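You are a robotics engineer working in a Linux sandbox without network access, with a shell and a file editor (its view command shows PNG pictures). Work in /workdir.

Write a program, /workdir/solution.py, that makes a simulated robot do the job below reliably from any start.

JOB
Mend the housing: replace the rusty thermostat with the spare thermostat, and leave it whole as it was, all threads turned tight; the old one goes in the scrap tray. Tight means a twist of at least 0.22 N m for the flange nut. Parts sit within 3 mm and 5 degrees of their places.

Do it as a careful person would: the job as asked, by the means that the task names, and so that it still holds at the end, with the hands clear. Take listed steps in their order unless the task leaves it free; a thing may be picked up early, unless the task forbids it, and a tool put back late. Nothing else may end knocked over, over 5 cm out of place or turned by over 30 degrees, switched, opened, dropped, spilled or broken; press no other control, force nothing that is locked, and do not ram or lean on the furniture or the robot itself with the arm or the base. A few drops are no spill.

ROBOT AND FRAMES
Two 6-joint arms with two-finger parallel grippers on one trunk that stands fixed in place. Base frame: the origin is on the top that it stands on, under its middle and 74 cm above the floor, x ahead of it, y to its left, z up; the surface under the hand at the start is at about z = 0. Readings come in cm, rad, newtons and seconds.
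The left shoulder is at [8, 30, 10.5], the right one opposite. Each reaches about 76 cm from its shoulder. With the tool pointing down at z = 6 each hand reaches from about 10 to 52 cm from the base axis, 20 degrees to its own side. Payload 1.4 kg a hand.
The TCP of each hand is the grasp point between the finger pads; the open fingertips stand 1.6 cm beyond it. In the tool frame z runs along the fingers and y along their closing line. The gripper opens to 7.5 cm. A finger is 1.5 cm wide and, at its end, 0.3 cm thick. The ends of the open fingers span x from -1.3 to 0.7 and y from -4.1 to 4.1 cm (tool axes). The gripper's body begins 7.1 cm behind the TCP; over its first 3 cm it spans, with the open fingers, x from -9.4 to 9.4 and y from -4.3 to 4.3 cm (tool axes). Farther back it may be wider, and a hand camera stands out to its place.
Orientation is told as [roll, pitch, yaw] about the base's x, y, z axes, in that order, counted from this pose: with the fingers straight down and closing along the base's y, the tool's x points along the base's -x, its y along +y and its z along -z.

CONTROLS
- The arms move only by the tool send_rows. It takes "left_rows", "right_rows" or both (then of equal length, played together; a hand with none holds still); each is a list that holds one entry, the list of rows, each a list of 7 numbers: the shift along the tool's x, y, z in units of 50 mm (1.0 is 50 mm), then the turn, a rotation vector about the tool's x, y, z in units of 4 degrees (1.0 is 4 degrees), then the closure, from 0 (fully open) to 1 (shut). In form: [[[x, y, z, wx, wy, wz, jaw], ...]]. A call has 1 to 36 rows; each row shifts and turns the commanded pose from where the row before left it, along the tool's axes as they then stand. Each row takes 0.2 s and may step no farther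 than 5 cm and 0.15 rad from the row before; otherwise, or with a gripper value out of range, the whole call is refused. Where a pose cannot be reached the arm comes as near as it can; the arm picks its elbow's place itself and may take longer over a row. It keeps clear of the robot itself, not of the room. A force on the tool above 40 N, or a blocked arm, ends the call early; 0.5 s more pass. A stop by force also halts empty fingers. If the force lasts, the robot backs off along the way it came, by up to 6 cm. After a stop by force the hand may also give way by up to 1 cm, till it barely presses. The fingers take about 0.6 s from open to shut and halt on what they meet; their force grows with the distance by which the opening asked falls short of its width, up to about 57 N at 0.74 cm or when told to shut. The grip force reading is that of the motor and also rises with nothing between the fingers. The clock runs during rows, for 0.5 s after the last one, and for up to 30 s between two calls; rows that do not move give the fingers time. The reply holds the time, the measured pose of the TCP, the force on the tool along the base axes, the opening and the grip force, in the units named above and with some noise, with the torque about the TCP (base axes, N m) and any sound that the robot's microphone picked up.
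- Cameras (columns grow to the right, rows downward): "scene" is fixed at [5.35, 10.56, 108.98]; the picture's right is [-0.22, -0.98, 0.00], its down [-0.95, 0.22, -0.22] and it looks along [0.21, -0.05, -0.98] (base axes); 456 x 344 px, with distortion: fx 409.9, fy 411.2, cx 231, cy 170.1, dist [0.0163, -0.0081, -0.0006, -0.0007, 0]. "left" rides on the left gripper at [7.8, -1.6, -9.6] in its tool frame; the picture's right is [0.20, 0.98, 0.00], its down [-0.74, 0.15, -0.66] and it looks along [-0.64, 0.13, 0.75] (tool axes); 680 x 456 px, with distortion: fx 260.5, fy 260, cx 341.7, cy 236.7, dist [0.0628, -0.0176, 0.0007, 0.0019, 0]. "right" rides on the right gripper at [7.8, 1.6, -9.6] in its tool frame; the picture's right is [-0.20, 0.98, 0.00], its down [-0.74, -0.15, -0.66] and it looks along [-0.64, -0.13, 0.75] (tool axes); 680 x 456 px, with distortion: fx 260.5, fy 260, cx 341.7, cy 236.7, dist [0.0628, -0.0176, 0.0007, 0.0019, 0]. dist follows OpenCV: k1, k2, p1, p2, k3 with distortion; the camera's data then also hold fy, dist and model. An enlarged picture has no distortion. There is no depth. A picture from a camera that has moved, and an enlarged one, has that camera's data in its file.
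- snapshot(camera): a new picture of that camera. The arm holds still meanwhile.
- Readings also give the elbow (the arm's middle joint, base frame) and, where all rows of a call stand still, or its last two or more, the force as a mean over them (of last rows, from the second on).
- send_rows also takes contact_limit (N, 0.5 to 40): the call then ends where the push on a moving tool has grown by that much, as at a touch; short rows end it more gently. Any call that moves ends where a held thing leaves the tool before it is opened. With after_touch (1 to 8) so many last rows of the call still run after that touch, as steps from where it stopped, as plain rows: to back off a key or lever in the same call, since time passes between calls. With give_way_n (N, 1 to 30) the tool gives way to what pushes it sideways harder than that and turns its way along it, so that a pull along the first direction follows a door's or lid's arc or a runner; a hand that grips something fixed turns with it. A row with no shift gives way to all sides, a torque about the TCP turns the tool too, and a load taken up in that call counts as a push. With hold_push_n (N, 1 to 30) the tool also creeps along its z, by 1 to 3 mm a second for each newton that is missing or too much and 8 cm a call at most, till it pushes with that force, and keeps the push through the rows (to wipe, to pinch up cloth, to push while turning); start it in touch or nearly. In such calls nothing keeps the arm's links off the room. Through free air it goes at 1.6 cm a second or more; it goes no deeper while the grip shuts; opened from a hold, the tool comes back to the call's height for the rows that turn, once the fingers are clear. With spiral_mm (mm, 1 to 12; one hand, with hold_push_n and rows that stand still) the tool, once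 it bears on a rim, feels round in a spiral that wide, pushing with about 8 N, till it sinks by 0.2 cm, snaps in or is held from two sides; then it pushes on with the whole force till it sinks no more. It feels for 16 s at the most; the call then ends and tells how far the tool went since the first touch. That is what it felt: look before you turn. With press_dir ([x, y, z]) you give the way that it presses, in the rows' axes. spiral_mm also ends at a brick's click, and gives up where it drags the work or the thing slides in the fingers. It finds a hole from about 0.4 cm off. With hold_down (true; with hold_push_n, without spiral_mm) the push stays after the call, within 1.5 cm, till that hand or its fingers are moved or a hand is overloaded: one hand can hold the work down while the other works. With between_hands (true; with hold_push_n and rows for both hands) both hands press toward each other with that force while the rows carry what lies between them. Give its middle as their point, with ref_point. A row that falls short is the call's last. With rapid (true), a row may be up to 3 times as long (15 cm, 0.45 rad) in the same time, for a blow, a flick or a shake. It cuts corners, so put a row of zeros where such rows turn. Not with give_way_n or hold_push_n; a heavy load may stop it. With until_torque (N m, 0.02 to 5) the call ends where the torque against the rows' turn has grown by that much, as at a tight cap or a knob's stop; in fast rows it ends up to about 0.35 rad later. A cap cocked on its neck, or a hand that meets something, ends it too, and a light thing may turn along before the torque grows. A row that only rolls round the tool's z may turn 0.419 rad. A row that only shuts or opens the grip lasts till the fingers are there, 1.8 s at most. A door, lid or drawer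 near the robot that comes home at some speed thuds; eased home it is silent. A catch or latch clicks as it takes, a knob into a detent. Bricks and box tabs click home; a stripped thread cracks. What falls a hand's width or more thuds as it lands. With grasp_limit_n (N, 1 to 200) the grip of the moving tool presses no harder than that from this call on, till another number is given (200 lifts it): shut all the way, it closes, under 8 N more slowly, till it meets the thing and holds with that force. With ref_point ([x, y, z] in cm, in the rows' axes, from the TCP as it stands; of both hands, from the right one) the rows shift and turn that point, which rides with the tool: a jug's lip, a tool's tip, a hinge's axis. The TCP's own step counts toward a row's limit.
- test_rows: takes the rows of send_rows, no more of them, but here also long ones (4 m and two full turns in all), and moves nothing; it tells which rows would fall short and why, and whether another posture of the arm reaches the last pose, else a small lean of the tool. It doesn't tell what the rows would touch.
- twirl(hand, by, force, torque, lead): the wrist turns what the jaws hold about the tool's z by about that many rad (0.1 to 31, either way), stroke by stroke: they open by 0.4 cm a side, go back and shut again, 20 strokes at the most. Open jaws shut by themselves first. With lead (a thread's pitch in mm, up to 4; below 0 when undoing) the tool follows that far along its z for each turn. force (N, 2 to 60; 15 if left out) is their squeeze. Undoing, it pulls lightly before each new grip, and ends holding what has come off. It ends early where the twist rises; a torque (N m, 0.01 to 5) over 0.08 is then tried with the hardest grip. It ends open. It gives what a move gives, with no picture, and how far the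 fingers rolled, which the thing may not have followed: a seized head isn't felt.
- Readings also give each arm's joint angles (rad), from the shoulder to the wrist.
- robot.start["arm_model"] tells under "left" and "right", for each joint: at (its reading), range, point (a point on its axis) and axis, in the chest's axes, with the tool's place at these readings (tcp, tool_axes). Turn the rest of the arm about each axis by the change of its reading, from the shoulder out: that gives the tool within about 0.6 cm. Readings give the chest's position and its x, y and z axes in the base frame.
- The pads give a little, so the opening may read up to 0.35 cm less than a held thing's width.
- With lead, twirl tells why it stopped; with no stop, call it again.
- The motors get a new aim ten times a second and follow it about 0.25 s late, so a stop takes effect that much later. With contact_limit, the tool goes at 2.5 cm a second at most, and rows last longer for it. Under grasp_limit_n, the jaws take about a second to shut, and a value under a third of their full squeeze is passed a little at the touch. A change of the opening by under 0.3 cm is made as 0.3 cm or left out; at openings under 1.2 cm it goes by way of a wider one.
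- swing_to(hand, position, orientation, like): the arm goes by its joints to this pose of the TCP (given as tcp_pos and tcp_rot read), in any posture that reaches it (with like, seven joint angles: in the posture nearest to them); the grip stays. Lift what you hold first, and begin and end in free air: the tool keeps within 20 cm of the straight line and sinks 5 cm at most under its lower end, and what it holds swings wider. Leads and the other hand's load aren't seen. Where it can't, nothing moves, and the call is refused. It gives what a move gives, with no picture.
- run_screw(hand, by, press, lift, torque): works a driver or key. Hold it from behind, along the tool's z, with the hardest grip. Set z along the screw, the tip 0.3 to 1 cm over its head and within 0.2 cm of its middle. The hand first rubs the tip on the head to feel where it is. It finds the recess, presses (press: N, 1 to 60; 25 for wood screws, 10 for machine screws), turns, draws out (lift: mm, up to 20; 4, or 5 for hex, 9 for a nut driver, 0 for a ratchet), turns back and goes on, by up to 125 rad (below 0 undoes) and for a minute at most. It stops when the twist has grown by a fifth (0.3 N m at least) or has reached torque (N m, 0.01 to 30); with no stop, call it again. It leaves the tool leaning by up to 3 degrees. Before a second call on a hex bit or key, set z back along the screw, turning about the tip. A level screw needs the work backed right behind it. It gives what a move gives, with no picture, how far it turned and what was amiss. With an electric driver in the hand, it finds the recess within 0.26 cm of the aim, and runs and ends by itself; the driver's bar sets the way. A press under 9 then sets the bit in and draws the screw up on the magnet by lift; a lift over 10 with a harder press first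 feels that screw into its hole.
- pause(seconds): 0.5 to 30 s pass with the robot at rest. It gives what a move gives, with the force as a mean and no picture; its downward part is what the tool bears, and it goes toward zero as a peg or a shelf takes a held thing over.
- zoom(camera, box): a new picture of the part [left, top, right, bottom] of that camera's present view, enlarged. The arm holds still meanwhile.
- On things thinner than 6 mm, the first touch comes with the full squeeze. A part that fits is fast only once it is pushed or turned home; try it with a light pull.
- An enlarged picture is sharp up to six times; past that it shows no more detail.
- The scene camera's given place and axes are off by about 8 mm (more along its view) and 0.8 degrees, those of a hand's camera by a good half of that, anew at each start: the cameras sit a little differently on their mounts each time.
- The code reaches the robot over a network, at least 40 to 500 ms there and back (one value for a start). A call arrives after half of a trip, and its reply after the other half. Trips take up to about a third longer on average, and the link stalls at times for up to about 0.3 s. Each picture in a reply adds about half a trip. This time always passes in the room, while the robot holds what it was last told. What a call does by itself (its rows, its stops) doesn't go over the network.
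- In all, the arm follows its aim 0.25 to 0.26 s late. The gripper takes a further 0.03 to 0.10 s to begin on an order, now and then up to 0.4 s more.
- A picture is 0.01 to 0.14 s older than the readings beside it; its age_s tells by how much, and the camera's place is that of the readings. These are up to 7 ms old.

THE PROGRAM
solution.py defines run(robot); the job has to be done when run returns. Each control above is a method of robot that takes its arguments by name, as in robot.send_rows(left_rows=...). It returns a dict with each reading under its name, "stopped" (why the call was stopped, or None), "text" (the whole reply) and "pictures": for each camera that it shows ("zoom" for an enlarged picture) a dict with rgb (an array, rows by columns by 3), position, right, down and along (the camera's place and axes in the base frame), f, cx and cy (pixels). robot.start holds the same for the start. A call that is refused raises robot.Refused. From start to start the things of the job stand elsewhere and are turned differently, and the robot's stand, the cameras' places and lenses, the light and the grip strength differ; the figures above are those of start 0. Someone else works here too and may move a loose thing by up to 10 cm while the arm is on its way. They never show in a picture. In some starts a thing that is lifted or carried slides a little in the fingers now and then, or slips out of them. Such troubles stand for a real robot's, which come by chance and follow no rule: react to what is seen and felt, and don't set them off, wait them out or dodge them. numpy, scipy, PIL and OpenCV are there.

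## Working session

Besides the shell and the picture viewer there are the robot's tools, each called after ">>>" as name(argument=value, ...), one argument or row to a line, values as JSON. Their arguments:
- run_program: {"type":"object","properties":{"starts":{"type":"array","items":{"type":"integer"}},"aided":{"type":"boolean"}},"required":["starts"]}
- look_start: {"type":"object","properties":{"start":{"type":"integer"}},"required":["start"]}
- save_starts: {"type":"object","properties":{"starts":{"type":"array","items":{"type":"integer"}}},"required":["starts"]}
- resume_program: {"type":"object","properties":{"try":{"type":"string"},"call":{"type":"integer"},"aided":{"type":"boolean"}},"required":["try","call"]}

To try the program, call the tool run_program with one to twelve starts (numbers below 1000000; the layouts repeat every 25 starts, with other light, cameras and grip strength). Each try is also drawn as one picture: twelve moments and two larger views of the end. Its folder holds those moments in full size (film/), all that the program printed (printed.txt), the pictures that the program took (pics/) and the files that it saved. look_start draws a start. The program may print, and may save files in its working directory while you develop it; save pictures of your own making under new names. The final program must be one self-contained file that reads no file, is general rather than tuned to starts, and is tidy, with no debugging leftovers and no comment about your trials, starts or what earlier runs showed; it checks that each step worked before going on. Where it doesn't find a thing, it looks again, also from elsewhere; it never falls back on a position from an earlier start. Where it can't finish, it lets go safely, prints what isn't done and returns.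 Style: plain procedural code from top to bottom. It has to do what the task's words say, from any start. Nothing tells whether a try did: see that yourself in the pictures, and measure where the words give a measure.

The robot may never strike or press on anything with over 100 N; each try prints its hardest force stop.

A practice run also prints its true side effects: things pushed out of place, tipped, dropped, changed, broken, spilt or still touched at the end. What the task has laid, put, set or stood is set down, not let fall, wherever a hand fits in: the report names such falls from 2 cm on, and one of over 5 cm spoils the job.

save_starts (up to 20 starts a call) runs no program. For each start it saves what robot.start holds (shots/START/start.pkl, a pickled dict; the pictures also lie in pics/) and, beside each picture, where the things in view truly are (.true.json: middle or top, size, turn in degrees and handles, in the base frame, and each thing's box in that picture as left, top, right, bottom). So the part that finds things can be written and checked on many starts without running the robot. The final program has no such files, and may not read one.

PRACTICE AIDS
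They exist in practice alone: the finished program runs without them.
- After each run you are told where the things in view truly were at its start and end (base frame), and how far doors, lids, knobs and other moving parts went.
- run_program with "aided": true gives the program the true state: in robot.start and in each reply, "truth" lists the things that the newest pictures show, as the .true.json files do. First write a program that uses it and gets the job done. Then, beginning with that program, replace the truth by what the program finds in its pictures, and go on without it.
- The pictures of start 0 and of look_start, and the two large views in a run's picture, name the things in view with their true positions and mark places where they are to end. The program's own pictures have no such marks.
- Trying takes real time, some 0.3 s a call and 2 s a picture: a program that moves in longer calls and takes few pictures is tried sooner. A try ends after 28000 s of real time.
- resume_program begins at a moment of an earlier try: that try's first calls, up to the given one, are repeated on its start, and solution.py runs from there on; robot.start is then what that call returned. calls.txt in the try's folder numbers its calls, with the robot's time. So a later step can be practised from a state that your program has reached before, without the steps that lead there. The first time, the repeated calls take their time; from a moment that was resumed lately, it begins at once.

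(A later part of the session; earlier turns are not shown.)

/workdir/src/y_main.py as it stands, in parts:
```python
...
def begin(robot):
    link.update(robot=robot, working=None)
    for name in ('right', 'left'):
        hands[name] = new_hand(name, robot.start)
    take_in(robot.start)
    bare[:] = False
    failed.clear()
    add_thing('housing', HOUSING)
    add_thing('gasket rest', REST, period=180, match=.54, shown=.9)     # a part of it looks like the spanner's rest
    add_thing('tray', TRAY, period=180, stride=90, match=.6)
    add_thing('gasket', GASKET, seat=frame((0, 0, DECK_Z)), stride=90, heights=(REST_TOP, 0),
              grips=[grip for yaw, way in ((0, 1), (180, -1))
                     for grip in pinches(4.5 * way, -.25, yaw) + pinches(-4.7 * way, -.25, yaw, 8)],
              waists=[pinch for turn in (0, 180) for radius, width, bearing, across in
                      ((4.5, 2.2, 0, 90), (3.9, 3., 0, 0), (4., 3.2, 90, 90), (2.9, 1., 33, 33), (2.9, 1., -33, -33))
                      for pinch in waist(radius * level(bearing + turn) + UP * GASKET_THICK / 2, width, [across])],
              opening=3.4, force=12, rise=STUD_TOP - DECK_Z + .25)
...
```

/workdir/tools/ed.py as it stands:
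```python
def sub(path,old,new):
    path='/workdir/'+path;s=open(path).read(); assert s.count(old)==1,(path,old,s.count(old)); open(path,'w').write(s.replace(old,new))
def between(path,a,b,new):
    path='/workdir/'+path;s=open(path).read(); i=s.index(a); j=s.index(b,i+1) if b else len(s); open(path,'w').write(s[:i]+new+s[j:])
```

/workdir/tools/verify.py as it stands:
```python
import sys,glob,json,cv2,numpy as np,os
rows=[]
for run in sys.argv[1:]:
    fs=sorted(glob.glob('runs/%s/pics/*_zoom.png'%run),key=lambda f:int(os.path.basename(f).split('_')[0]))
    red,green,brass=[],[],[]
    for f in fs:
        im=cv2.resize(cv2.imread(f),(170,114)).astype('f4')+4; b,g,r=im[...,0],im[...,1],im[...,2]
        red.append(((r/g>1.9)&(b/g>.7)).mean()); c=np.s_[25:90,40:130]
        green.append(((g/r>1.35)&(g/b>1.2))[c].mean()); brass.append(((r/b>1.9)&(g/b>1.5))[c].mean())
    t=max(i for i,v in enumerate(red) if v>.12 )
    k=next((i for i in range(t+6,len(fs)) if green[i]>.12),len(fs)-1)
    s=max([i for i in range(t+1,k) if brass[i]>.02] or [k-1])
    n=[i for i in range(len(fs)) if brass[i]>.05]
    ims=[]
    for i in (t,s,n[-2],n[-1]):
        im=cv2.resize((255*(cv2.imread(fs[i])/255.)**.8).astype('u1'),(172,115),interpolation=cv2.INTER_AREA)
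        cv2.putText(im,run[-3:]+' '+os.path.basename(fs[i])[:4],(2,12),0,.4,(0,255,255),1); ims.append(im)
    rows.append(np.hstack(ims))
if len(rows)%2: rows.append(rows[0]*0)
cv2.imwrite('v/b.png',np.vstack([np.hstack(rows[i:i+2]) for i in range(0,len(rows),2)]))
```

```bash
cd /workdir && cat src/*.py | wc -l && grep -n "plan \|Trying\|standing\|press_down\|STOP\|SOUND\|spot \|CHECK" runs/049_start170/log.txt | cut -c1-190 | head -90
```

```text
2005
1: 498  763 CHECK STEP bring ('spare thermostat',)
2: 498  763 plan spare thermostat right tool [-13.39   2.99   4.93] yaw 17.9 tilt 0.3 goal [ 32.34 -16.     3.47] 85 True 0.1s
3: 498  763 CHECK pick
17: 514  777 plan spare thermostat right tool [-13.32   3.02   5.81] yaw 17.1 tilt 0.8 goal [ 32.34 -16.     3.47] 85 True 0.0s
18: 514  777 Trying: MISS spare thermostat
19: 514  777 CHECK insert
93: 623  890 Trying: put aside spare thermostat grip [ 0.09  0.01  5.08  0.01 -3.14  0.01]
94: 623  890 CHECK set_down
100: 632  902 press_down r [-19.62   7.95   5.04] yaw 90.6 tilt 0.5 F [-0.6 -2.2 -0.8] T [0.01 0.02 0.02] w 0.92
104: 635  904 Trying again: the spare thermostat doesn't go into its place
105: 636  906 plan spare thermostat right tool [-19.65   7.89   5.18] yaw 90.2 tilt 0.6 goal [ 32.34 -16.     3.47] 85 True 0.1s
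106: 636  906 CHECK pick
117: 652  920 plan spare thermostat right tool [-19.51   7.95   6.05] yaw 90.6 tilt 0.9 goal [ 32.34 -16.     3.47] 85 True 0.0s
118: 652  920 CHECK insert
134: 671  940 CHECK STEP bring ('gasket',)
135: 671  940 plan gasket right tool [ -3.47 -20.02   2.52] yaw -0.0 tilt 0.8 goal [ 32.34 -16.     6.6 ] -5 True 0.1s
136: 671  940 CHECK pick
147: 685  958 plan gasket right tool [ -3.22 -20.01   3.4 ] yaw -0.1 tilt 0.1 goal [ 32.34 -16.     6.6 ] -5 True 0.0s
148: 685  958 Trying: MISS gasket
149: 685  958 CHECK insert
211: 779 1036 Trying: put aside gasket grip [ 3.64 -0.   -1.87 -0.01 -2.47 -0.04]
212: 779 1036 standing right take [4.84 0.01 9.98] yaw -1.1 tilt 36.0 ('goal', '[-3.34 30.33  1.08] yaw -25.4 tilt 3.1', 'tool', '[ 0.32 28.6   1.71] yaw -25.3 tilt 36.0') 0.3s
213: 779 1036 CHECK set_down
220: 792 1050 press_down r [ 0.46 28.83  1.88] yaw -26.6 tilt 36.4 F [1.5 3.1 1. ] T [-0.07  0.03  0.01] w 2.15
225: 796 1053 Trying again: the gasket doesn't go into its place
226: 797 1055 plan gasket left tool [ 0.89 28.66  1.58] yaw -25.4 tilt 0.7 goal [13.5 -6.5  0. ] -45 False 0.7s
227: 797 1055 CHECK pick
238: 820 1084 plan gasket left tool [ 1.05 28.63  2.73] yaw -24.9 tilt 0.5 goal [13.5 -6.5  0. ] -45 False 0.5s
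239: 820 1084 CHECK set_down
246: 833 1100 press_down l [-16.07   5.03   1.71] yaw -39.7 tilt 0.7 F [-0.7  0.3 -0.2] T [ 0.01 -0.03  0.02] w 2.15
251: 837 1103 plan gasket right tool [-16.05   5.02   1.67] yaw -39.8 tilt 0.1 goal [ 32.34 -16.     6.6 ] -5 True 0.2s
252: 837 1103 CHECK pick
266: 856 1129 plan gasket right tool [-15.9    5.19   2.53] yaw -40.6 tilt 1.0 goal [ 32.34 -16.     6.6 ] -5 True 0.0s
267: 856 1129 CHECK insert
283: 878 1151 CHECK STEP bring ('elbow',)
284: 878 1151 plan elbow right tool [  1.71 -31.11   2.88] yaw -3.1 tilt 0.5 goal [ 32.34 -16.     6.9 ] -5 True 0.0s
285: 878 1151 CHECK pick
296: 892 1169 plan elbow right tool [  1.62 -31.12   3.52] yaw -2.7 tilt 0.3 goal [ 32.34 -16.     6.9 ] -5 True 0.0s
297: 892 1169 Trying: MISS elbow
298: 892 1169 CHECK insert
360: 984 1247 Trying: put aside elbow grip [ 0.26 -0.01  2.69  0.12 -3.09 -0.  ]
361: 984 1247 CHECK set_down
368: 994 1259 press_down r [-19.33   8.21   2.91] yaw 46.7 tilt 2.5 F [-0.7  0.1 -1. ] T [ 0.01 -0.01 -0.01] w 5.29
373: 998 1261 Trying again: the elbow doesn't go into its place
374: 999 1264 plan elbow right tool [-19.47   8.08   3.  ] yaw 39.0 tilt 0.5 goal [ 32.34 -16.     6.9 ] -5 True 0.1s
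375: 999 1264 CHECK pick
389:1017 1280 plan elbow right tool [-19.51   7.9    3.61] yaw 39.0 tilt 0.4 goal [ 32.34 -16.     6.9 ] -5 True 0.0s
390:1017 1280 CHECK insert
406:1040 1303 CHECK STEP refit_nut ('left nut',)
407:1040 1303 plan left nut right tool [-10.81  11.78   2.05] yaw 19.9 tilt 0.2 goal [ 32.69 -11.72   8.63] 115 True 0.1s
408:1040 1303 CHECK pick
422:1059 1324 plan left nut right tool [-10.79  11.97   3.01] yaw 19.7 tilt 1.2 goal [ 32.69 -11.72   8.63] 115 True 0.0s
423:1059 1324 Trying: MISS left nut
424:1059 1324 CHECK insert
492:1153 1399 Trying: put aside left nut grip [ 0.27  0.02  1.9  -0.01 -3.14  0.01]
493:1153 1399 CHECK set_down
494:1154 1402 STOP stopped in row 7 (right hand): the held thing left the tool; the commanded pose is now the measured one []
495:1154 1402 Trying again: the right hand was stopped: stopped in row 7 (right hand): the held thing left the tool; the commanded pose is now the measured one
498:1161 1408 spot left nut f459-484 (array([27.27, -2.88,  1.05]), 134, 'tilt', 105)
499:1161 1408 plan left nut None 0.3s
500:1161 1408 CHECK stand_up left nut [-6.12 12.67  1.05] yaw 138.2 tilt 105.0
501:1161 1408 standing left take [-5.18 13.09  2.07] yaw 24.2 tilt 28.0 ('goal', '[-7.83 28.66  0.51] yaw -19.4 tilt 37.0', 'tool', '[-8.14 29.12  1.85] yaw -55.3 tilt 40.0') 0.4s
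502:1161 1408 CHECK pick
514:1183 1443 standing left take [-5.12 13.24  2.59] yaw 24.5 tilt 28.1 ('goal', '[-6.33 28.79  0.51] yaw -19.6 tilt 36.9', 'tool', '[-6.54 29.11  1.77] yaw -55.3 tilt 40.0') 0.4s
515:1183 1443 CHECK set_down
522:1193 1456 press_down l [-6.22 28.85  1.79] yaw -56.2 tilt 40.9 F [-0.4  0.6 -0.7] T [-0.07 -0.05 -0.03] w 1.5
526:1197 1458 Trying again: the left nut didn't stay where it was put
529:1203 1464 spot left nut f500-525 (array([28.74, 12.96,  0.29]), 20, 'tilt', 0)
530:1203 1464 plan left nut right tool [-5.79 28.45  2.16] yaw -35.3 tilt 0.3 goal [ 32.69 -11.72   8.63] 115 True 0.1s
531:1203 1464 CHECK pick
545:1226 1499 plan left nut right tool [-5.81 28.49  3.21] yaw -35.4 tilt 0.8 goal [ 32.69 -11.72   8.63] 115 True 0.0s
546:1226 1499 CHECK insert
564:1255 1544 CHECK tighten
606:1373 1797 STOP stopped in row 18 (right hand): the torque grew by the amount asked; the commanded pose is now the measured one []
```

View /workdir/runs/049_start170/film.png

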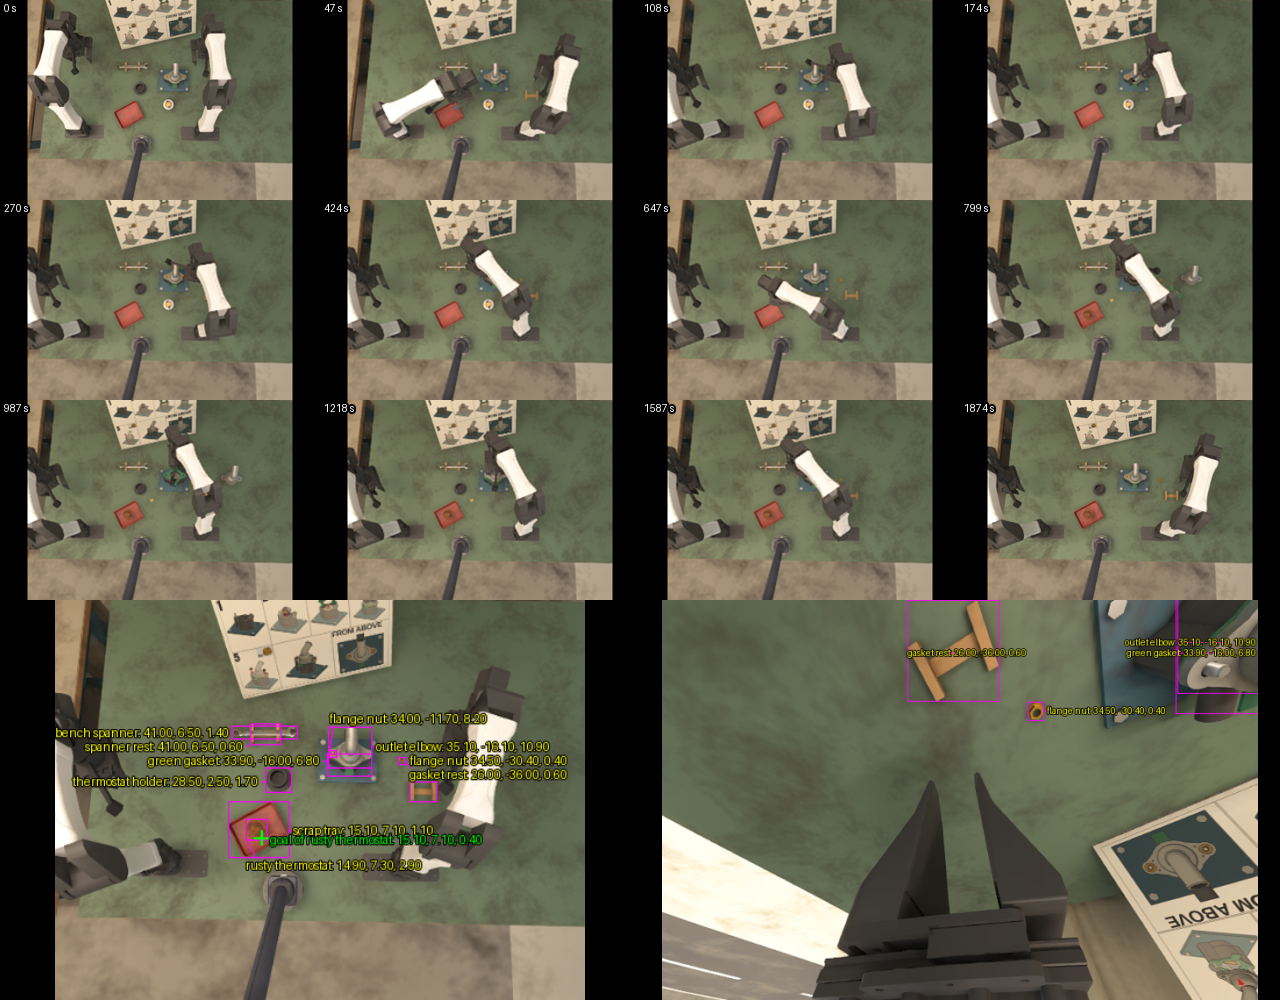

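```bash
cd /workdir && python3 - <<'E'
exec(open('tools/ed.py').read())
sub('src/y_main.py',"# a part of it looks like the spanner's rest","# the spanner's rest looks much the same")
E
cat src/*.py > solution.py && cp solution.py keep/v050.py && python3 -m py_compile solution.py && awk 'length>120' solution.py | wc -l; grep -n "open(\|pickle\|truth\|RESUME\|import " solution.py; python3 -m pyflakes solution.py 2>&1 | head; md5sum solution.py
```

```text
0
7:from itertools import product
9:import cv2
10:import numpy as np
11:from scipy.spatial import ConvexHull
12:from scipy.spatial.transform import Rotation
python3.13: No module named pyflakes
bada39abf8e323d3676f25fe7886be29  solution.py
```

>>> run_program(
  starts=[173,174,175,176,177,178,179,180,181,182,183,184],
)

```text
start 173: the program ran to its end; ended at 1725 s after 1097 calls; force stops 1, the hardest at 40 N; side effects: none; picture: runs/050_start173/film.png
truly, at the start (base frame, cm): spare thermostat middle [13.6, -10.5, 2.5], turned 31.0 degrees; green gasket middle [29.0, -11.0, 6.8], turned -90.0 degrees; outlet elbow middle [30.1, -11.0, 10.9], turned -90.0 degrees; flange nut middle [29.0, -6.7, 8.2], turned -90.0 degrees; flange nut middle [29.0, -15.3, 8.2], turned -90.0 degrees; scrap top [21.3, 22.2, 0.4], turned -115.0 degrees; bench spanner middle [41.7, 14.1, 1.4], turned -95.0 degrees; spanner rest middle [41.7, 14.1, 0.6], turned -95.0 degrees; leaflet middle [56.5, -19.2, 13.3], turned -101.0 degrees; gasket rest middle [21.0, -31.0, 0.6], turned -90.0 degrees; scrap tray middle [21.3, 22.2, 1.1], turned -115.0 degrees; thermostat holder middle [24.0, 7.0, 1.7], turned -90.0 degrees
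truly, at the end (base frame, cm): green gasket middle [28.9, -11.0, 6.8], turned -90.0 degrees; outlet elbow middle [30.1, -10.9, 10.9], turned -90.0 degrees; flange nut middle [29.0, -6.7, 8.2], turned 40.0 degrees; flange nut middle [29.0, -15.3, 8.2], turned -48.0 degrees; rusty thermostat middle [21.5, 22.4, 2.9], turned -75.0 degrees; scrap top [21.3, 22.2, 0.4], turned -115.0 degrees; gasket rest middle [21.0, -31.0, 0.6], turned -90.0 degrees; scrap tray middle [21.3, 22.2, 1.1], turned -115.0 degrees; bench spanner middle [41.7, 14.1, 1.4], turned -95.0 degrees; spanner rest middle [41.7, 14.1, 0.6], turned -95.0 degrees; thermostat holder middle [24.0, 7.0, 1.7], turned -90.0 degrees; leaflet middle [56.5, -19.2, 13.3], turned -101.0 degrees
The thermostat is replaced and both nuts are tight.

start 174: the program ran to its end; ended at 2016 s after 1089 calls; force stops 0; side effects: none; picture: runs/050_start174/film.png
truly, at the start (base frame, cm): spare thermostat middle [20.8, -12.2, 2.5], turned 144.0 degrees; green gasket middle [34.0, -21.0, 6.8], turned -90.0 degrees; outlet elbow middle [35.1, -21.0, 10.9], turned -90.0 degrees; flange nut middle [34.0, -16.7, 8.2], turned -90.0 degrees; flange nut middle [34.0, -25.3, 8.2], turned -90.0 degrees; scrap top [25.3, 16.2, 0.4], turned -85.0 degrees; scrap tray middle [25.3, 16.2, 1.1], turned -85.0 degrees; spanner rest middle [40.4, 6.1, 0.6], turned -96.0 degrees; bench spanner middle [40.4, 6.1, 1.4], turned -96.0 degrees; leaflet middle [62.9, -14.8, 13.3], turned -100.0 degrees; thermostat holder middle [29.0, -3.0, 1.7], turned -90.0 degrees
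truly, at the end (base frame, cm): green gasket middle [33.9, -21.1, 6.8], turned -90.0 degrees; outlet elbow middle [35.1, -20.9, 10.9], turned -90.0 degrees; flange nut middle [34.0, -16.7, 8.2], turned -21.0 degrees; flange nut middle [34.0, -25.3, 8.2], turned -70.0 degrees; rusty thermostat middle [25.3, 16.3, 2.9], turned -125.0 degrees; scrap top [25.3, 16.2, 0.4], turned -85.0 degrees; gasket rest middle [26.0, -41.0, 0.6], turned -90.0 degrees; scrap tray middle [25.3, 16.2, 1.1], turned -85.0 degrees; thermostat holder middle [29.0, -3.0, 1.7], turned -90.0 degrees; spanner rest middle [40.4, 6.1, 0.6], turned -96.0 degrees; bench spanner middle [40.4, 6.1, 1.4], turned -96.0 degrees; leaflet middle [62.9, -14.8, 13.3], turned -100.0 degrees
Trying again: the tray isn't where it was
The thermostat is replaced and both nuts are tight.

start 175: the program ran to its end; ended at 1966 s after 1151 calls; force stops 0; side effects: none; picture: runs/050_start175/film.png
truly, at the start (base frame, cm): spare thermostat middle [15.3, -3.8, 2.5], turned 83.0 degrees; green gasket middle [34.0, -11.0, 6.8], turned -90.0 degrees; outlet elbow middle [35.1, -11.0, 10.9], turned -90.0 degrees; flange nut middle [34.0, -6.7, 8.2], turned -90.0 degrees; flange nut middle [34.0, -15.3, 8.2], turned -90.0 degrees; scrap top [26.8, 20.5, 0.4], turned -83.0 degrees; gasket rest middle [26.0, -31.0, 0.6], turned -90.0 degrees; scrap tray middle [26.8, 20.5, 1.1], turned -83.0 degrees; bench spanner middle [41.5, 13.3, 1.4], turned -112.0 degrees; spanner rest middle [41.5, 13.3, 0.6], turned -112.0 degrees; leaflet middle [62.8, -19.5, 13.3], turned -100.0 degrees; thermostat holder middle [29.0, 7.0, 1.7], turned -90.0 degrees
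truly, at the end (base frame, cm): green gasket middle [33.9, -11.1, 6.8], turned -90.0 degrees; outlet elbow middle [35.2, -10.9, 10.9], turned -90.0 degrees; flange nut middle [34.0, -6.7, 8.2], turned -83.0 degrees; rusty thermostat middle [27.0, 20.3, 2.9], turned -84.0 degrees; scrap top [26.8, 20.5, 0.4], turned -83.0 degrees; gasket rest middle [26.0, -31.0, 0.6], turned -90.0 degrees; scrap tray middle [26.8, 20.5, 1.1], turned -83.0 degrees; bench spanner middle [41.5, 13.3, 1.4], turned -112.0 degrees; spanner rest middle [41.5, 13.3, 0.6], turned -112.0 degrees; thermostat holder middle [29.0, 7.0, 1.7], turned -90.0 degrees; leaflet middle [62.8, -19.5, 13.3], turned -100.0 degrees
The thermostat is replaced and both nuts are tight.

start 176: the program ran to its end; ended at 1759 s after 1132 calls; force stops 0; side effects: none; picture: runs/050_start176/film.png
truly, at the start (base frame, cm): spare thermostat middle [21.2, -9.1, 2.5], turned -1.0 degrees; green gasket middle [34.0, -11.0, 6.8], turned -90.0 degrees; outlet elbow middle [35.1, -11.0, 10.9], turned -90.0 degrees; flange nut middle [34.0, -15.3, 8.2], turned -90.0 degrees; scrap top [26.3, 20.5, 0.4], turned -112.0 degrees; gasket rest middle [26.0, -31.0, 0.6], turned -90.0 degrees; scrap tray middle [26.3, 20.5, 1.1], turned -112.0 degrees; bench spanner middle [43.7, 11.4, 1.4], turned -112.0 degrees; spanner rest middle [43.7, 11.4, 0.6], turned -112.0 degrees; thermostat holder middle [29.0, 7.0, 1.7], turned -90.0 degrees; leaflet middle [66.6, -16.8, 13.3], turned -98.0 degrees
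truly, at the end (base frame, cm): green gasket middle [33.9, -11.1, 6.8], turned -90.0 degrees; outlet elbow middle [35.1, -11.0, 10.9], turned -91.0 degrees; flange nut middle [34.0, -6.7, 8.2], turned -19.0 degrees; flange nut middle [34.0, -15.3, 8.2], turned -54.0 degrees; rusty thermostat middle [26.3, 20.2, 2.9], turned -113.0 degrees; scrap top [26.3, 20.5, 0.4], turned -112.0 degrees; gasket rest middle [26.0, -31.0, 0.6], turned -90.0 degrees; scrap tray middle [26.3, 20.5, 1.1], turned -112.0 degrees; thermostat holder middle [29.0, 7.0, 1.7], turned -90.0 degrees; bench spanner middle [43.7, 11.4, 1.4], turned -112.0 degrees; spanner rest middle [43.7, 11.4, 0.6], turned -112.0 degrees; leaflet middle [66.6, -16.8, 13.3], turned -98.0 degrees
Trying again: the tray isn't where it was
The thermostat is replaced and both nuts are tight.

start 177: the program ran to its end; ended at 2228 s after 1248 calls; force stops 1, the hardest at 40 N; side effects: none; picture: runs/050_start177/film.png
truly, at the start (base frame, cm): spare thermostat middle [31.8, -0.8, 2.5], turned -5.0 degrees; green gasket middle [34.0, -11.0, 6.8], turned -90.0 degrees; outlet elbow middle [35.1, -11.0, 10.9], turned -90.0 degrees; flange nut middle [34.0, -6.7, 8.2], turned -90.0 degrees; flange nut middle [34.0, -15.3, 8.2], turned -90.0 degrees; scrap tray middle [27.9, 21.6, 1.1], turned -123.0 degrees; gasket rest middle [26.0, -31.0, 0.6], turned -90.0 degrees; spanner rest middle [40.9, 14.2, 0.6], turned -78.0 degrees; bench spanner middle [40.9, 14.2, 1.4], turned -78.0 degrees; leaflet middle [62.0, -18.9, 13.3], turned -79.0 degrees; thermostat holder middle [29.0, 7.0, 1.7], turned -90.0 degrees
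truly, at the end (base frame, cm): green gasket middle [34.0, -11.0, 6.8], turned -90.0 degrees; outlet elbow middle [35.1, -11.0, 10.9], turned -91.0 degrees; flange nut middle [34.0, -6.7, 8.2], turned 39.0 degrees; flange nut middle [34.0, -15.3, 8.2], turned -64.0 degrees; gasket rest middle [26.0, -31.0, 0.6], turned -90.0 degrees; scrap tray middle [27.9, 21.6, 1.1], turned -123.0 degrees; spanner rest middle [40.9, 14.2, 0.6], turned -78.0 degrees; bench spanner middle [40.9, 14.2, 1.4], turned -78.0 degrees; thermostat holder middle [29.0, 7.0, 1.7], turned -90.0 degrees; leaflet middle [62.0, -18.9, 13.3], turned -79.0 degrees
Trying again: the tray isn't where it was
The thermostat is replaced and both nuts are tight.

start 178: the program ran to its end; ended at 1833 s after 1109 calls; force stops 0; side effects: none; picture: runs/050_start178/film.png
truly, at the start (base frame, cm): spare thermostat middle [14.8, -3.4, 2.5], turned 93.0 degrees; green gasket middle [34.0, -16.0, 6.8], turned -90.0 degrees; outlet elbow middle [35.1, -16.0, 10.9], turned -90.0 degrees; flange nut middle [34.0, -11.7, 8.2], turned -90.0 degrees; flange nut middle [34.0, -20.3, 8.2], turned -90.0 degrees; scrap top [27.6, 22.2, 0.4], turned -72.0 degrees; scrap tray middle [27.6, 22.2, 1.1], turned -72.0 degrees; gasket rest middle [26.0, -36.0, 0.6], turned -90.0 degrees; bench spanner middle [49.9, -5.1, 1.4], turned -74.0 degrees; spanner rest middle [49.9, -5.1, 0.6], turned -74.0 degrees; thermostat holder middle [29.0, 2.0, 1.7], turned -90.0 degrees; leaflet middle [68.6, -8.9, 13.3], turned -87.0 degrees
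truly, at the end (base frame, cm): green gasket middle [34.0, -16.0, 6.8], turned -90.0 degrees; outlet elbow middle [35.1, -15.9, 10.9], turned -90.0 degrees; flange nut middle [34.0, -11.7, 8.2], turned 39.0 degrees; flange nut middle [34.0, -20.3, 8.2], turned -60.0 degrees; rusty thermostat middle [27.5, 22.2, 2.9], turned -33.0 degrees; scrap top [27.6, 22.2, 0.4], turned -72.0 degrees; gasket rest middle [26.0, -36.0, 0.6], turned -90.0 degrees; scrap tray middle [27.6, 22.2, 1.1], turned -72.0 degrees; thermostat holder middle [29.0, 2.0, 1.7], turned -90.0 degrees; bench spanner middle [49.9, -5.1, 1.4], turned -74.0 degrees; spanner rest middle [49.9, -5.1, 0.6], turned -74.0 degrees
The thermostat is replaced and both nuts are tight.

start 179: the program ran to its end; ended at 1890 s after 1069 calls; force stops 0; side effects: none; picture: runs/050_start179/film.png
truly, at the start (base frame, cm): spare thermostat middle [23.5, -13.2, 2.5], turned -68.0 degrees; green gasket middle [34.0, -16.0, 6.8], turned -90.0 degrees; outlet elbow middle [35.1, -16.0, 10.9], turned -90.0 degrees; flange nut middle [34.0, -11.7, 8.2], turned -90.0 degrees; flange nut middle [34.0, -20.3, 8.2], turned -90.0 degrees; scrap top [29.7, 17.6, 0.4], turned -75.0 degrees; scrap tray middle [29.7, 17.6, 1.1], turned -75.0 degrees; gasket rest middle [26.0, -36.0, 0.6], turned -90.0 degrees; spanner rest middle [41.6, 13.0, 0.6], turned -84.0 degrees; bench spanner middle [41.6, 13.0, 1.4], turned -84.0 degrees; leaflet middle [64.8, -26.0, 13.3], turned -75.0 degrees; thermostat holder middle [29.0, 2.0, 1.7], turned -90.0 degrees
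truly, at the end (base frame, cm): green gasket middle [34.0, -16.1, 6.8], turned -90.0 degrees; outlet elbow middle [35.1, -16.0, 10.9], turned -90.0 degrees; flange nut middle [34.0, -11.7, 8.2], turned 38.0 degrees; flange nut middle [34.0, -20.3, 8.2], turned -64.0 degrees; rusty thermostat middle [30.4, 16.4, 2.9], turned -94.0 degrees; scrap top [29.7, 17.6, 0.4], turned -75.0 degrees; gasket rest middle [26.0, -36.0, 0.6], turned -90.0 degrees; scrap tray middle [29.7, 17.6, 1.1], turned -75.0 degrees; spanner rest middle [41.6, 13.0, 0.6], turned -84.0 degrees; bench spanner middle [41.6, 13.0, 1.4], turned -84.0 degrees; thermostat holder middle [29.0, 2.0, 1.7], turned -90.0 degrees; leaflet middle [64.8, -26.0, 13.3], turned -75.0 degrees
The thermostat is replaced and both nuts are tight.

start 180: the program ran to its end; ended at 1627 s after 1070 calls; force stops 0; side effects: none; picture: runs/050_start180/film.png
truly, at the start (base frame, cm): spare thermostat middle [18.9, -8.2, 2.5], turned 164.0 degrees; green gasket middle [34.0, -11.0, 6.8], turned -90.0 degrees; outlet elbow middle [35.1, -11.0, 10.9], turned -90.0 degrees; flange nut middle [34.0, -6.7, 8.2], turned -90.0 degrees; flange nut middle [34.0, -15.3, 8.2], turned -90.0 degrees; scrap top [27.3, 21.3, 0.4], turned -89.0 degrees; gasket rest middle [26.0, -31.0, 0.6], turned -90.0 degrees; scrap tray middle [27.3, 21.3, 1.1], turned -89.0 degrees; spanner rest middle [41.8, 9.4, 0.6], turned -62.0 degrees; bench spanner middle [41.8, 9.4, 1.4], turned -62.0 degrees; thermostat holder middle [29.0, 7.0, 1.7], turned -90.0 degrees; leaflet middle [64.1, -6.0, 13.3], turned -102.0 degrees
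truly, at the end (base frame, cm): green gasket middle [34.0, -11.0, 6.8], turned -90.0 degrees; outlet elbow middle [35.2, -11.0, 10.9], turned -90.0 degrees; flange nut middle [34.0, -6.7, 8.2], turned -22.0 degrees; flange nut middle [34.0, -15.3, 8.2], turned -52.0 degrees; rusty thermostat middle [27.9, 21.0, 2.9], turned -30.0 degrees; scrap top [27.3, 21.3, 0.4], turned -89.0 degrees; gasket rest middle [26.0, -31.0, 0.6], turned -90.0 degrees; scrap tray middle [27.3, 21.3, 1.1], turned -89.0 degrees; thermostat holder middle [29.0, 7.0, 1.7], turned -90.0 degrees; spanner rest middle [41.8, 9.4, 0.6], turned -62.0 degrees; bench spanner middle [41.8, 9.4, 1.4], turned -62.0 degrees
The thermostat is replaced and both nuts are tight.

start 181: the program ran to its end; ended at 2081 s after 1129 calls; force stops 0; side effects: none; picture: runs/050_start181/film.png
truly, at the start (base frame, cm): spare thermostat middle [19.7, -11.9, 2.5], turned -60.0 degrees; green gasket middle [34.0, -11.0, 6.8], turned -90.0 degrees; outlet elbow middle [35.1, -11.0, 10.9], turned -90.0 degrees; scrap top [29.9, 27.0, 0.4], turned -119.0 degrees; scrap tray middle [29.9, 27.0, 1.1], turned -119.0 degrees; gasket rest middle [26.0, -31.0, 0.6], turned -90.0 degrees; spanner rest middle [42.7, 8.6, 0.6], turned -93.0 degrees; bench spanner middle [42.7, 8.6, 1.4], turned -93.0 degrees; leaflet middle [61.1, -16.3, 13.3], turned -78.0 degrees; thermostat holder middle [29.0, 7.0, 1.7], turned -90.0 degrees
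truly, at the end (base frame, cm): green gasket middle [33.9, -11.0, 6.8], turned -90.0 degrees; outlet elbow middle [35.1, -11.0, 10.9], turned -91.0 degrees; flange nut middle [34.0, -6.7, 8.2], turned 35.0 degrees; rusty thermostat middle [31.4, 26.8, 2.9], turned -20.0 degrees; scrap top [29.9, 27.0, 0.4], turned -119.0 degrees; gasket rest middle [26.0, -31.0, 0.6], turned -90.0 degrees; scrap tray middle [29.9, 27.0, 1.1], turned -119.0 degrees; thermostat holder middle [29.0, 7.0, 1.7], turned -90.0 degrees; spanner rest middle [42.7, 8.6, 0.6], turned -93.0 degrees; bench spanner middle [42.7, 8.6, 1.4], turned -93.0 degrees; leaflet middle [61.1, -16.3, 13.3], turned -78.0 degrees
The thermostat is replaced and both nuts are tight.

start 182: the program ran to its end; ended at 1994 s after 1060 calls; force stops 0; side effects: none; picture: runs/050_start182/film.png
truly, at the start (base frame, cm): spare thermostat middle [14.6, 2.5, 2.5], turned -112.0 degrees; green gasket middle [29.0, -11.0, 6.8], turned -90.0 degrees; outlet elbow middle [30.1, -11.0, 10.9], turned -90.0 degrees; flange nut middle [29.0, -6.7, 8.2], turned -90.0 degrees; flange nut middle [29.0, -15.3, 8.2], turned -90.0 degrees; scrap top [25.4, 23.4, 0.4], turned -96.0 degrees; bench spanner middle [36.9, 16.6, 1.4], turned -99.0 degrees; spanner rest middle [36.9, 16.6, 0.6], turned -99.0 degrees; scrap tray middle [25.4, 23.4, 1.1], turned -96.0 degrees; gasket rest middle [21.0, -31.0, 0.6], turned -90.0 degrees; leaflet middle [54.9, -9.1, 13.3], turned -94.0 degrees; thermostat holder middle [24.0, 7.0, 1.7], turned -90.0 degrees
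truly, at the end (base frame, cm): green gasket middle [29.0, -11.0, 6.8], turned -90.0 degrees; outlet elbow middle [30.1, -11.0, 10.9], turned -91.0 degrees; flange nut middle [29.0, -6.7, 8.2], turned 97.0 degrees; flange nut middle [29.0, -15.3, 8.2], turned -51.0 degrees; rusty thermostat middle [25.4, 23.4, 2.9], turned -16.0 degrees; scrap top [25.4, 23.4, 0.4], turned -96.0 degrees; gasket rest middle [21.0, -31.0, 0.6], turned -90.0 degrees; scrap tray middle [25.4, 23.4, 1.1], turned -96.0 degrees; bench spanner middle [36.9, 16.6, 1.4], turned -99.0 degrees; spanner rest middle [36.9, 16.6, 0.6], turned -99.0 degrees; thermostat holder middle [24.0, 7.0, 1.7], turned -90.0 degrees; leaflet middle [54.9, -9.1, 13.3], turned -94.0 degrees
The thermostat is replaced and both nuts are tight.

start 183: the program ran to its end; ended at 2100 s after 1096 calls; force stops 0; side effects: none; picture: runs/050_start183/film.png
truly, at the start (base frame, cm): spare thermostat middle [20.8, -4.8, 2.5], turned -92.0 degrees; green gasket middle [34.0, -11.0, 6.8], turned -90.0 degrees; outlet elbow middle [35.1, -11.0, 10.9], turned -90.0 degrees; flange nut middle [34.0, -6.7, 8.2], turned -90.0 degrees; flange nut middle [34.0, -15.3, 8.2], turned -90.0 degrees; scrap top [28.0, 23.5, 0.4], turned -100.0 degrees; scrap tray middle [28.0, 23.5, 1.1], turned -100.0 degrees; gasket rest middle [26.0, -31.0, 0.6], turned -90.0 degrees; bench spanner middle [39.5, 14.8, 1.4], turned -99.0 degrees; spanner rest middle [39.5, 14.8, 0.6], turned -99.0 degrees; thermostat holder middle [29.0, 7.0, 1.7], turned -90.0 degrees; leaflet middle [61.6, -12.8, 13.3], turned -108.0 degrees
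truly, at the end (base frame, cm): green gasket middle [33.9, -11.0, 6.8], turned -90.0 degrees; outlet elbow middle [35.0, -11.0, 10.9], turned -90.0 degrees; flange nut middle [34.0, -6.7, 8.2], turned 39.0 degrees; flange nut middle [34.0, -15.3, 8.2], turned -55.0 degrees; rusty thermostat middle [28.9, 23.1, 2.9], turned -20.0 degrees; scrap top [28.0, 23.5, 0.4], turned -100.0 degrees; gasket rest middle [26.0, -31.0, 0.6], turned -90.0 degrees; scrap tray middle [28.0, 23.5, 1.1], turned -100.0 degrees; bench spanner middle [39.5, 14.8, 1.4], turned -99.0 degrees; spanner rest middle [39.5, 14.8, 0.6], turned -99.0 degrees; thermostat holder middle [29.0, 7.0, 1.7], turned -90.0 degrees; leaflet middle [61.6, -12.8, 13.3], turned -108.0 degrees
The thermostat is replaced and both nuts are tight.

start 184: the program ran to its end; ended at 2559 s after 1342 calls; force stops 0; side effects: none; picture: runs/050_start184/film.png
truly, at the start (base frame, cm): spare thermostat middle [38.0, -3.6, 2.5], turned 50.0 degrees; green gasket middle [34.0, -21.0, 6.8], turned -90.0 degrees; outlet elbow middle [35.1, -21.0, 10.9], turned -90.0 degrees; flange nut middle [34.0, -16.7, 8.2], turned -90.0 degrees; flange nut middle [34.0, -25.3, 8.2], turned -90.0 degrees; scrap top [27.8, 16.6, 0.4], turned -119.0 degrees; scrap tray middle [27.8, 16.6, 1.1], turned -119.0 degrees; gasket rest middle [26.0, -41.0, 0.6], turned -90.0 degrees; leaflet middle [62.3, -30.2, 13.3], turned -106.0 degrees; spanner rest middle [47.9, 3.9, 0.6], turned -69.0 degrees; bench spanner middle [47.9, 3.9, 1.4], turned -69.0 degrees; thermostat holder middle [29.0, -3.0, 1.7], turned -90.0 degrees
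truly, at the end (base frame, cm): green gasket middle [34.1, -20.9, 6.8], turned -90.0 degrees; outlet elbow middle [35.1, -21.1, 10.9], turned -90.0 degrees; flange nut middle [34.0, -16.7, 8.2], turned 39.0 degrees; flange nut middle [34.0, -25.3, 8.2], turned 108.0 degrees; rusty thermostat middle [28.0, 16.7, 2.9], turned 141.0 degrees; scrap top [27.8, 16.6, 0.4], turned -119.0 degrees; gasket rest middle [26.0, -41.0, 0.6], turned -90.0 degrees; scrap tray middle [27.8, 16.6, 1.1], turned -119.0 degrees; leaflet middle [62.3, -30.2, 13.3], turned -106.0 degrees; thermostat holder middle [29.0, -3.0, 1.7], turned -90.0 degrees; spanner rest middle [47.9, 3.9, 0.6], turned -69.0 degrees; bench spanner middle [47.9, 3.9, 1.4], turned -69.0 degrees
Trying again: the right hand was stopped: stopped in row 7 (right hand): the held thing left the tool; the commanded pose is now the measured one
Trying again: the right hand was stopped: stopped in row 12 (right hand): the held thing left the tool; the commanded pose is now the measured one
Trying again: the elbow didn't stay where it was put
Trying again: the elbow didn't stay where it was put
Trying again: the elbow didn't stay where it was put
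Trying again: the elbow didn't stay where it was put
Trying again: the right hand was stopped: stopped in row 12 (right hand): the held thing left the tool; the commanded pose is now the measured one
The thermostat is replaced and both nuts are tight.
```

```bash
cd /workdir && md5sum solution.py keep/v050.py && python3 tools/verify.py $(cd runs; ls -d 050_start*) && echo ok
```

```text
bada39abf8e323d3676f25fe7886be29  solution.py
bada39abf8e323d3676f25fe7886be29  keep/v050.py
ok
```

View /workdir/v/b.png

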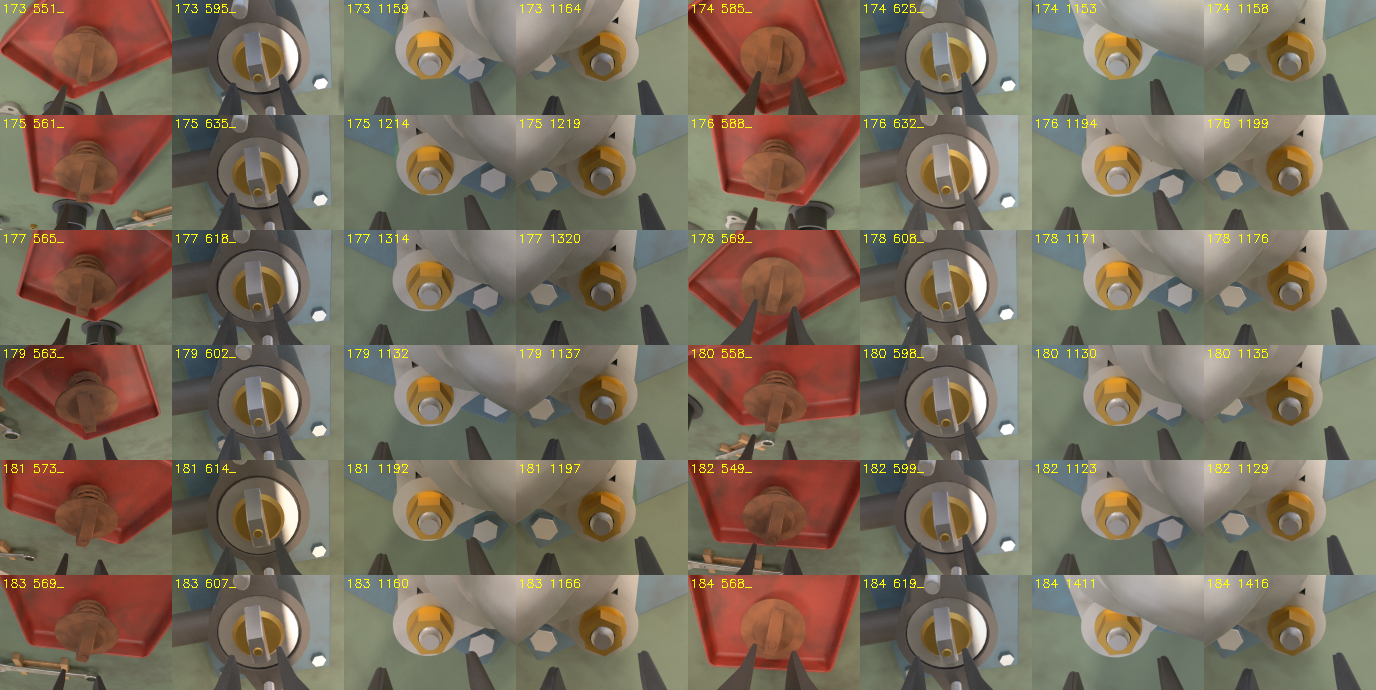

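View /workdir/runs/050_start177/film.png

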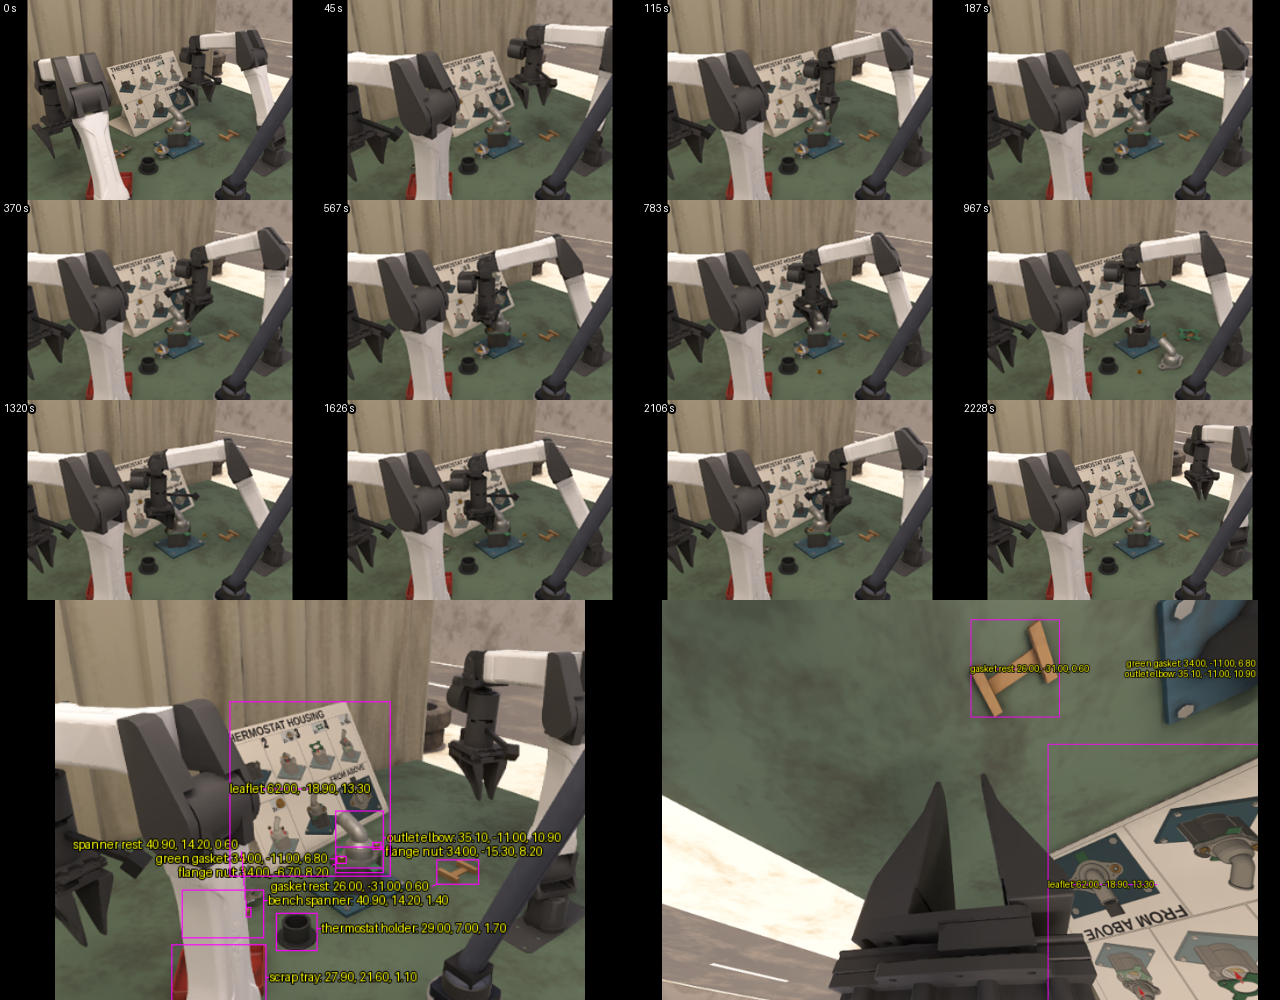

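```bash
cd /workdir && for s in 173 177; do echo == $s; awk 'NF>4' runs/050_start$s/calls.txt | head; grep -n pause runs/050_start$s/calls.txt | awk '{printf "%s ", $1}' | sed 's/[0-9]*://g'; echo; tail -1 runs/050_start$s/calls.txt; done; for s in 174 175 176 178 179 180 181 182 183 184; do echo "$s: $(grep pause runs/050_start$s/calls.txt | awk '{printf "%s ", $1}')"; done; ls runs/050_start173/film; cat x8.py | head -60
```

```text
== 173
840 841 842 843 844 846 847 848 849 850 852 853 854 855 856 858 859 860 861 862 864 865 866 867 868 1038 1039 1040 1041 1042 1049 1050 1051 1052 1053 1055 1056 1057 1058 1059 1062 1063 1064 1065 1066 1068 1069 1070 1071 1072 1074 1075 1076 1077 1078 
1097 1725.1 s send_rows
== 177
883 884 885 886 887 890 891 892 893 894 897 898 899 900 901 903 904 905 906 907 909 910 911 912 913 915 916 917 918 919 921 922 923 924 925 927 928 929 930 931 933 934 935 936 937 1121 1122 1123 1124 1125 1127 1128 1129 1130 1131 1133 1134 1135 1136 1137 1139 1140 1141 1142 1143 1145 1146 1147 1148 1149 1151 1152 1153 1154 1155 1157 1158 1159 1160 1161 1163 1164 1165 1166 1167 1169 1170 1171 1172 1173 1175 1176 1177 1178 1179 1181 1182 1183 1184 1185 1195 1196 1197 1198 1199 1201 1202 1203 1204 1205 1207 1208 1209 1210 1211 1213 1214 1215 1216 1217 1219 1220 1221 1222 1223 1225 1226 1227 1228 1229 
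1248 2228.3 s send_rows
174: 821 822 823 824 825 829 830 831 832 833 835 836 837 838 839 841 842 843 844 845 847 848 849 850 851 853 854 855 856 857 859 860 861 862 863 865 866 867 868 869 1041 1042 1043 1044 1045 1048 1049 1050 1051 1052 1054 1055 1056 1057 1058 1060 1061 1062 1063 1064 1066 1067 1068 1069 1070 
175: 842 843 844 845 846 848 849 850 851 852 856 857 858 859 860 862 863 864 865 866 868 869 870 871 872 874 875 876 877 878 880 881 882 883 884 886 887 888 889 890 892 893 894 895 896 1074 1075 1076 1077 1078 1080 1081 1082 1083 1084 1086 1087 1088 1089 1090 1092 1093 1094 1095 1096 1098 1099 1100 1101 1102 1104 1105 1106 1107 1108 1110 1111 1112 1113 1114 1116 1117 1118 1119 1120 1122 1123 1124 1125 1126 1128 1129 1130 1131 1132 
176: 834 835 836 837 838 842 843 844 845 846 848 849 850 851 852 855 856 857 858 859 861 862 863 864 865 867 868 869 870 871 1066 1067 1068 1069 1070 1072 1073 1074 1075 1076 1079 1080 1081 1082 1083 1085 1086 1087 1088 1089 1091 1092 1093 1094 1095 1097 1098 1099 1100 1101 1103 1104 1105 1106 1107 1109 1110 1111 1112 1113 
178: 821 822 823 824 825 827 828 829 830 831 833 834 835 836 837 839 840 841 842 843 845 846 847 848 849 851 852 853 854 855 857 858 859 860 861 863 864 865 866 867 1044 1045 1046 1047 1048 1050 1051 1052 1053 1054 1056 1057 1058 1059 1060 1062 1063 1064 1065 1066 1068 1069 1070 1071 1072 1074 1075 1076 1077 1078 1080 1081 1082 1083 1084 1086 1087 1088 1089 1090 
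179: 799 800 801 802 803 805 806 807 808 809 812 813 814 815 816 818 819 820 821 822 825 826 827 828 829 831 832 833 834 835 1013 1014 1015 1016 1017 1022 1023 1024 1025 1026 1028 1029 1030 1031 1032 1034 1035 1036 1037 1038 1040 1041 1042 1043 1044 1046 1047 1048 1049 1050 
180: 794 795 796 797 798 803 804 805 806 807 809 810 811 812 813 815 816 817 818 819 821 822 823 824 825 827 828 829 830 831 833 834 835 836 837 839 840 841 842 843 1023 1024 1025 1026 1027 1029 1030 1031 1032 1033 1035 1036 1037 1038 1039 1041 1042 1043 1044 1045 1047 1048 1049 1050 1051 
181: 835 836 837 838 839 843 844 845 846 847 849 850 851 852 853 855 856 857 858 859 861 862 863 864 865 867 868 869 870 871 873 874 875 876 877 879 880 881 882 883 1054 1055 1056 1057 1058 1064 1065 1066 1067 1068 1070 1071 1072 1073 1074 1076 1077 1078 1079 1080 1082 1083 1084 1085 1086 1088 1089 1090 1091 1092 1094 1095 1096 1097 1098 1100 1101 1102 1103 1104 1106 1107 1108 1109 1110 
182: 788 789 790 791 792 794 795 796 797 798 800 801 802 803 804 806 807 808 809 810 812 813 814 815 816 818 819 820 821 822 824 825 826 827 828 999 1000 1001 1002 1003 1007 1008 1009 1010 1011 1013 1014 1015 1016 1017 1019 1020 1021 1022 1023 1025 1026 1027 1028 1029 1031 1032 1033 1034 1035 1037 1038 1039 1040 1041 
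183: 809 810 811 812 813 817 818 819 820 821 823 824 825 826 827 829 830 831 832 833 835 836 837 838 839 841 842 843 844 845 847 848 849 850 851 1024 1025 1026 1027 1028 1031 1032 1033 1034 1035 1037 1038 1039 1040 1041 1043 1044 1045 1046 1047 1049 1050 1051 1052 1053 1055 1056 1057 1058 1059 1061 1062 1063 1064 1065 1067 1068 1069 1070 1071 1073 1074 1075 1076 1077 
184: 1022 1023 1024 1025 1026 1028 1029 1030 1031 1032 1034 1035 1036 1037 1038 1040 1041 1042 1043 1044 1046 1047 1048 1049 1050 1052 1053 1054 1055 1056 1289 1290 1291 1292 1293 1295 1296 1297 1298 1299 1304 1305 1306 1307 1308 1311 1312 1313 1314 1315 1317 1318 1319 1320 1321 
00_0s.png
01_45s.png
02_91s.png
03_163s.png
04_253s.png
05_392s.png
06_575s.png
07_709s.png
08_877s.png
09_1140s.png
10_1403s.png
11_1725s.png

def run(robot):
    begin(robot)
    hand = hands['right']
    def probe(tag):
        a = hand['read']
        z = robot.zoom(camera='right', box=[200., 150., 400., 284.])
        if tag == 'start': say(list(z.keys()), z['text'][:600])
        c = camera_pose(z['pictures']['zoom'])
        r = robot.pause(seconds=.5); b = read_pose(r, 'right')
        z2 = robot.zoom(camera='right', box=[200., 150., 400., 284.]); c2 = camera_pose(z2['pictures']['zoom'])
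        f = lambda g: '%s %s' % (g[:3].round(3), np.degrees(g[3:]).round(2))
        np.set_printoptions(precision=3)
        say(tag, 'zoom-move', f(gap_between(a, c @ inv(hand['given_mount']))), 'pause-move', f(gap_between(a, b)), 'zoom2-zoom', f(gap_between(c, c2)))
        take_in(r)
    probe('start')
    go_home(hand); probe('home')
    for place, yaw in (((29, -10, 20), 90), ((29, -10.2, 20), 90), ((29, -10, 20), 90), ((29, -10, 20), 0), ((29, -10, 20), 45), ((25, -40, 20), 0), ((25, -40, 20), -60), ((35, -30, 17), 0), ((35, -30, 17), 90)):
        travel(hand, aloft(hand, tool_pose(place, yaw), 0)); probe('%s %s' % (place, yaw))
```

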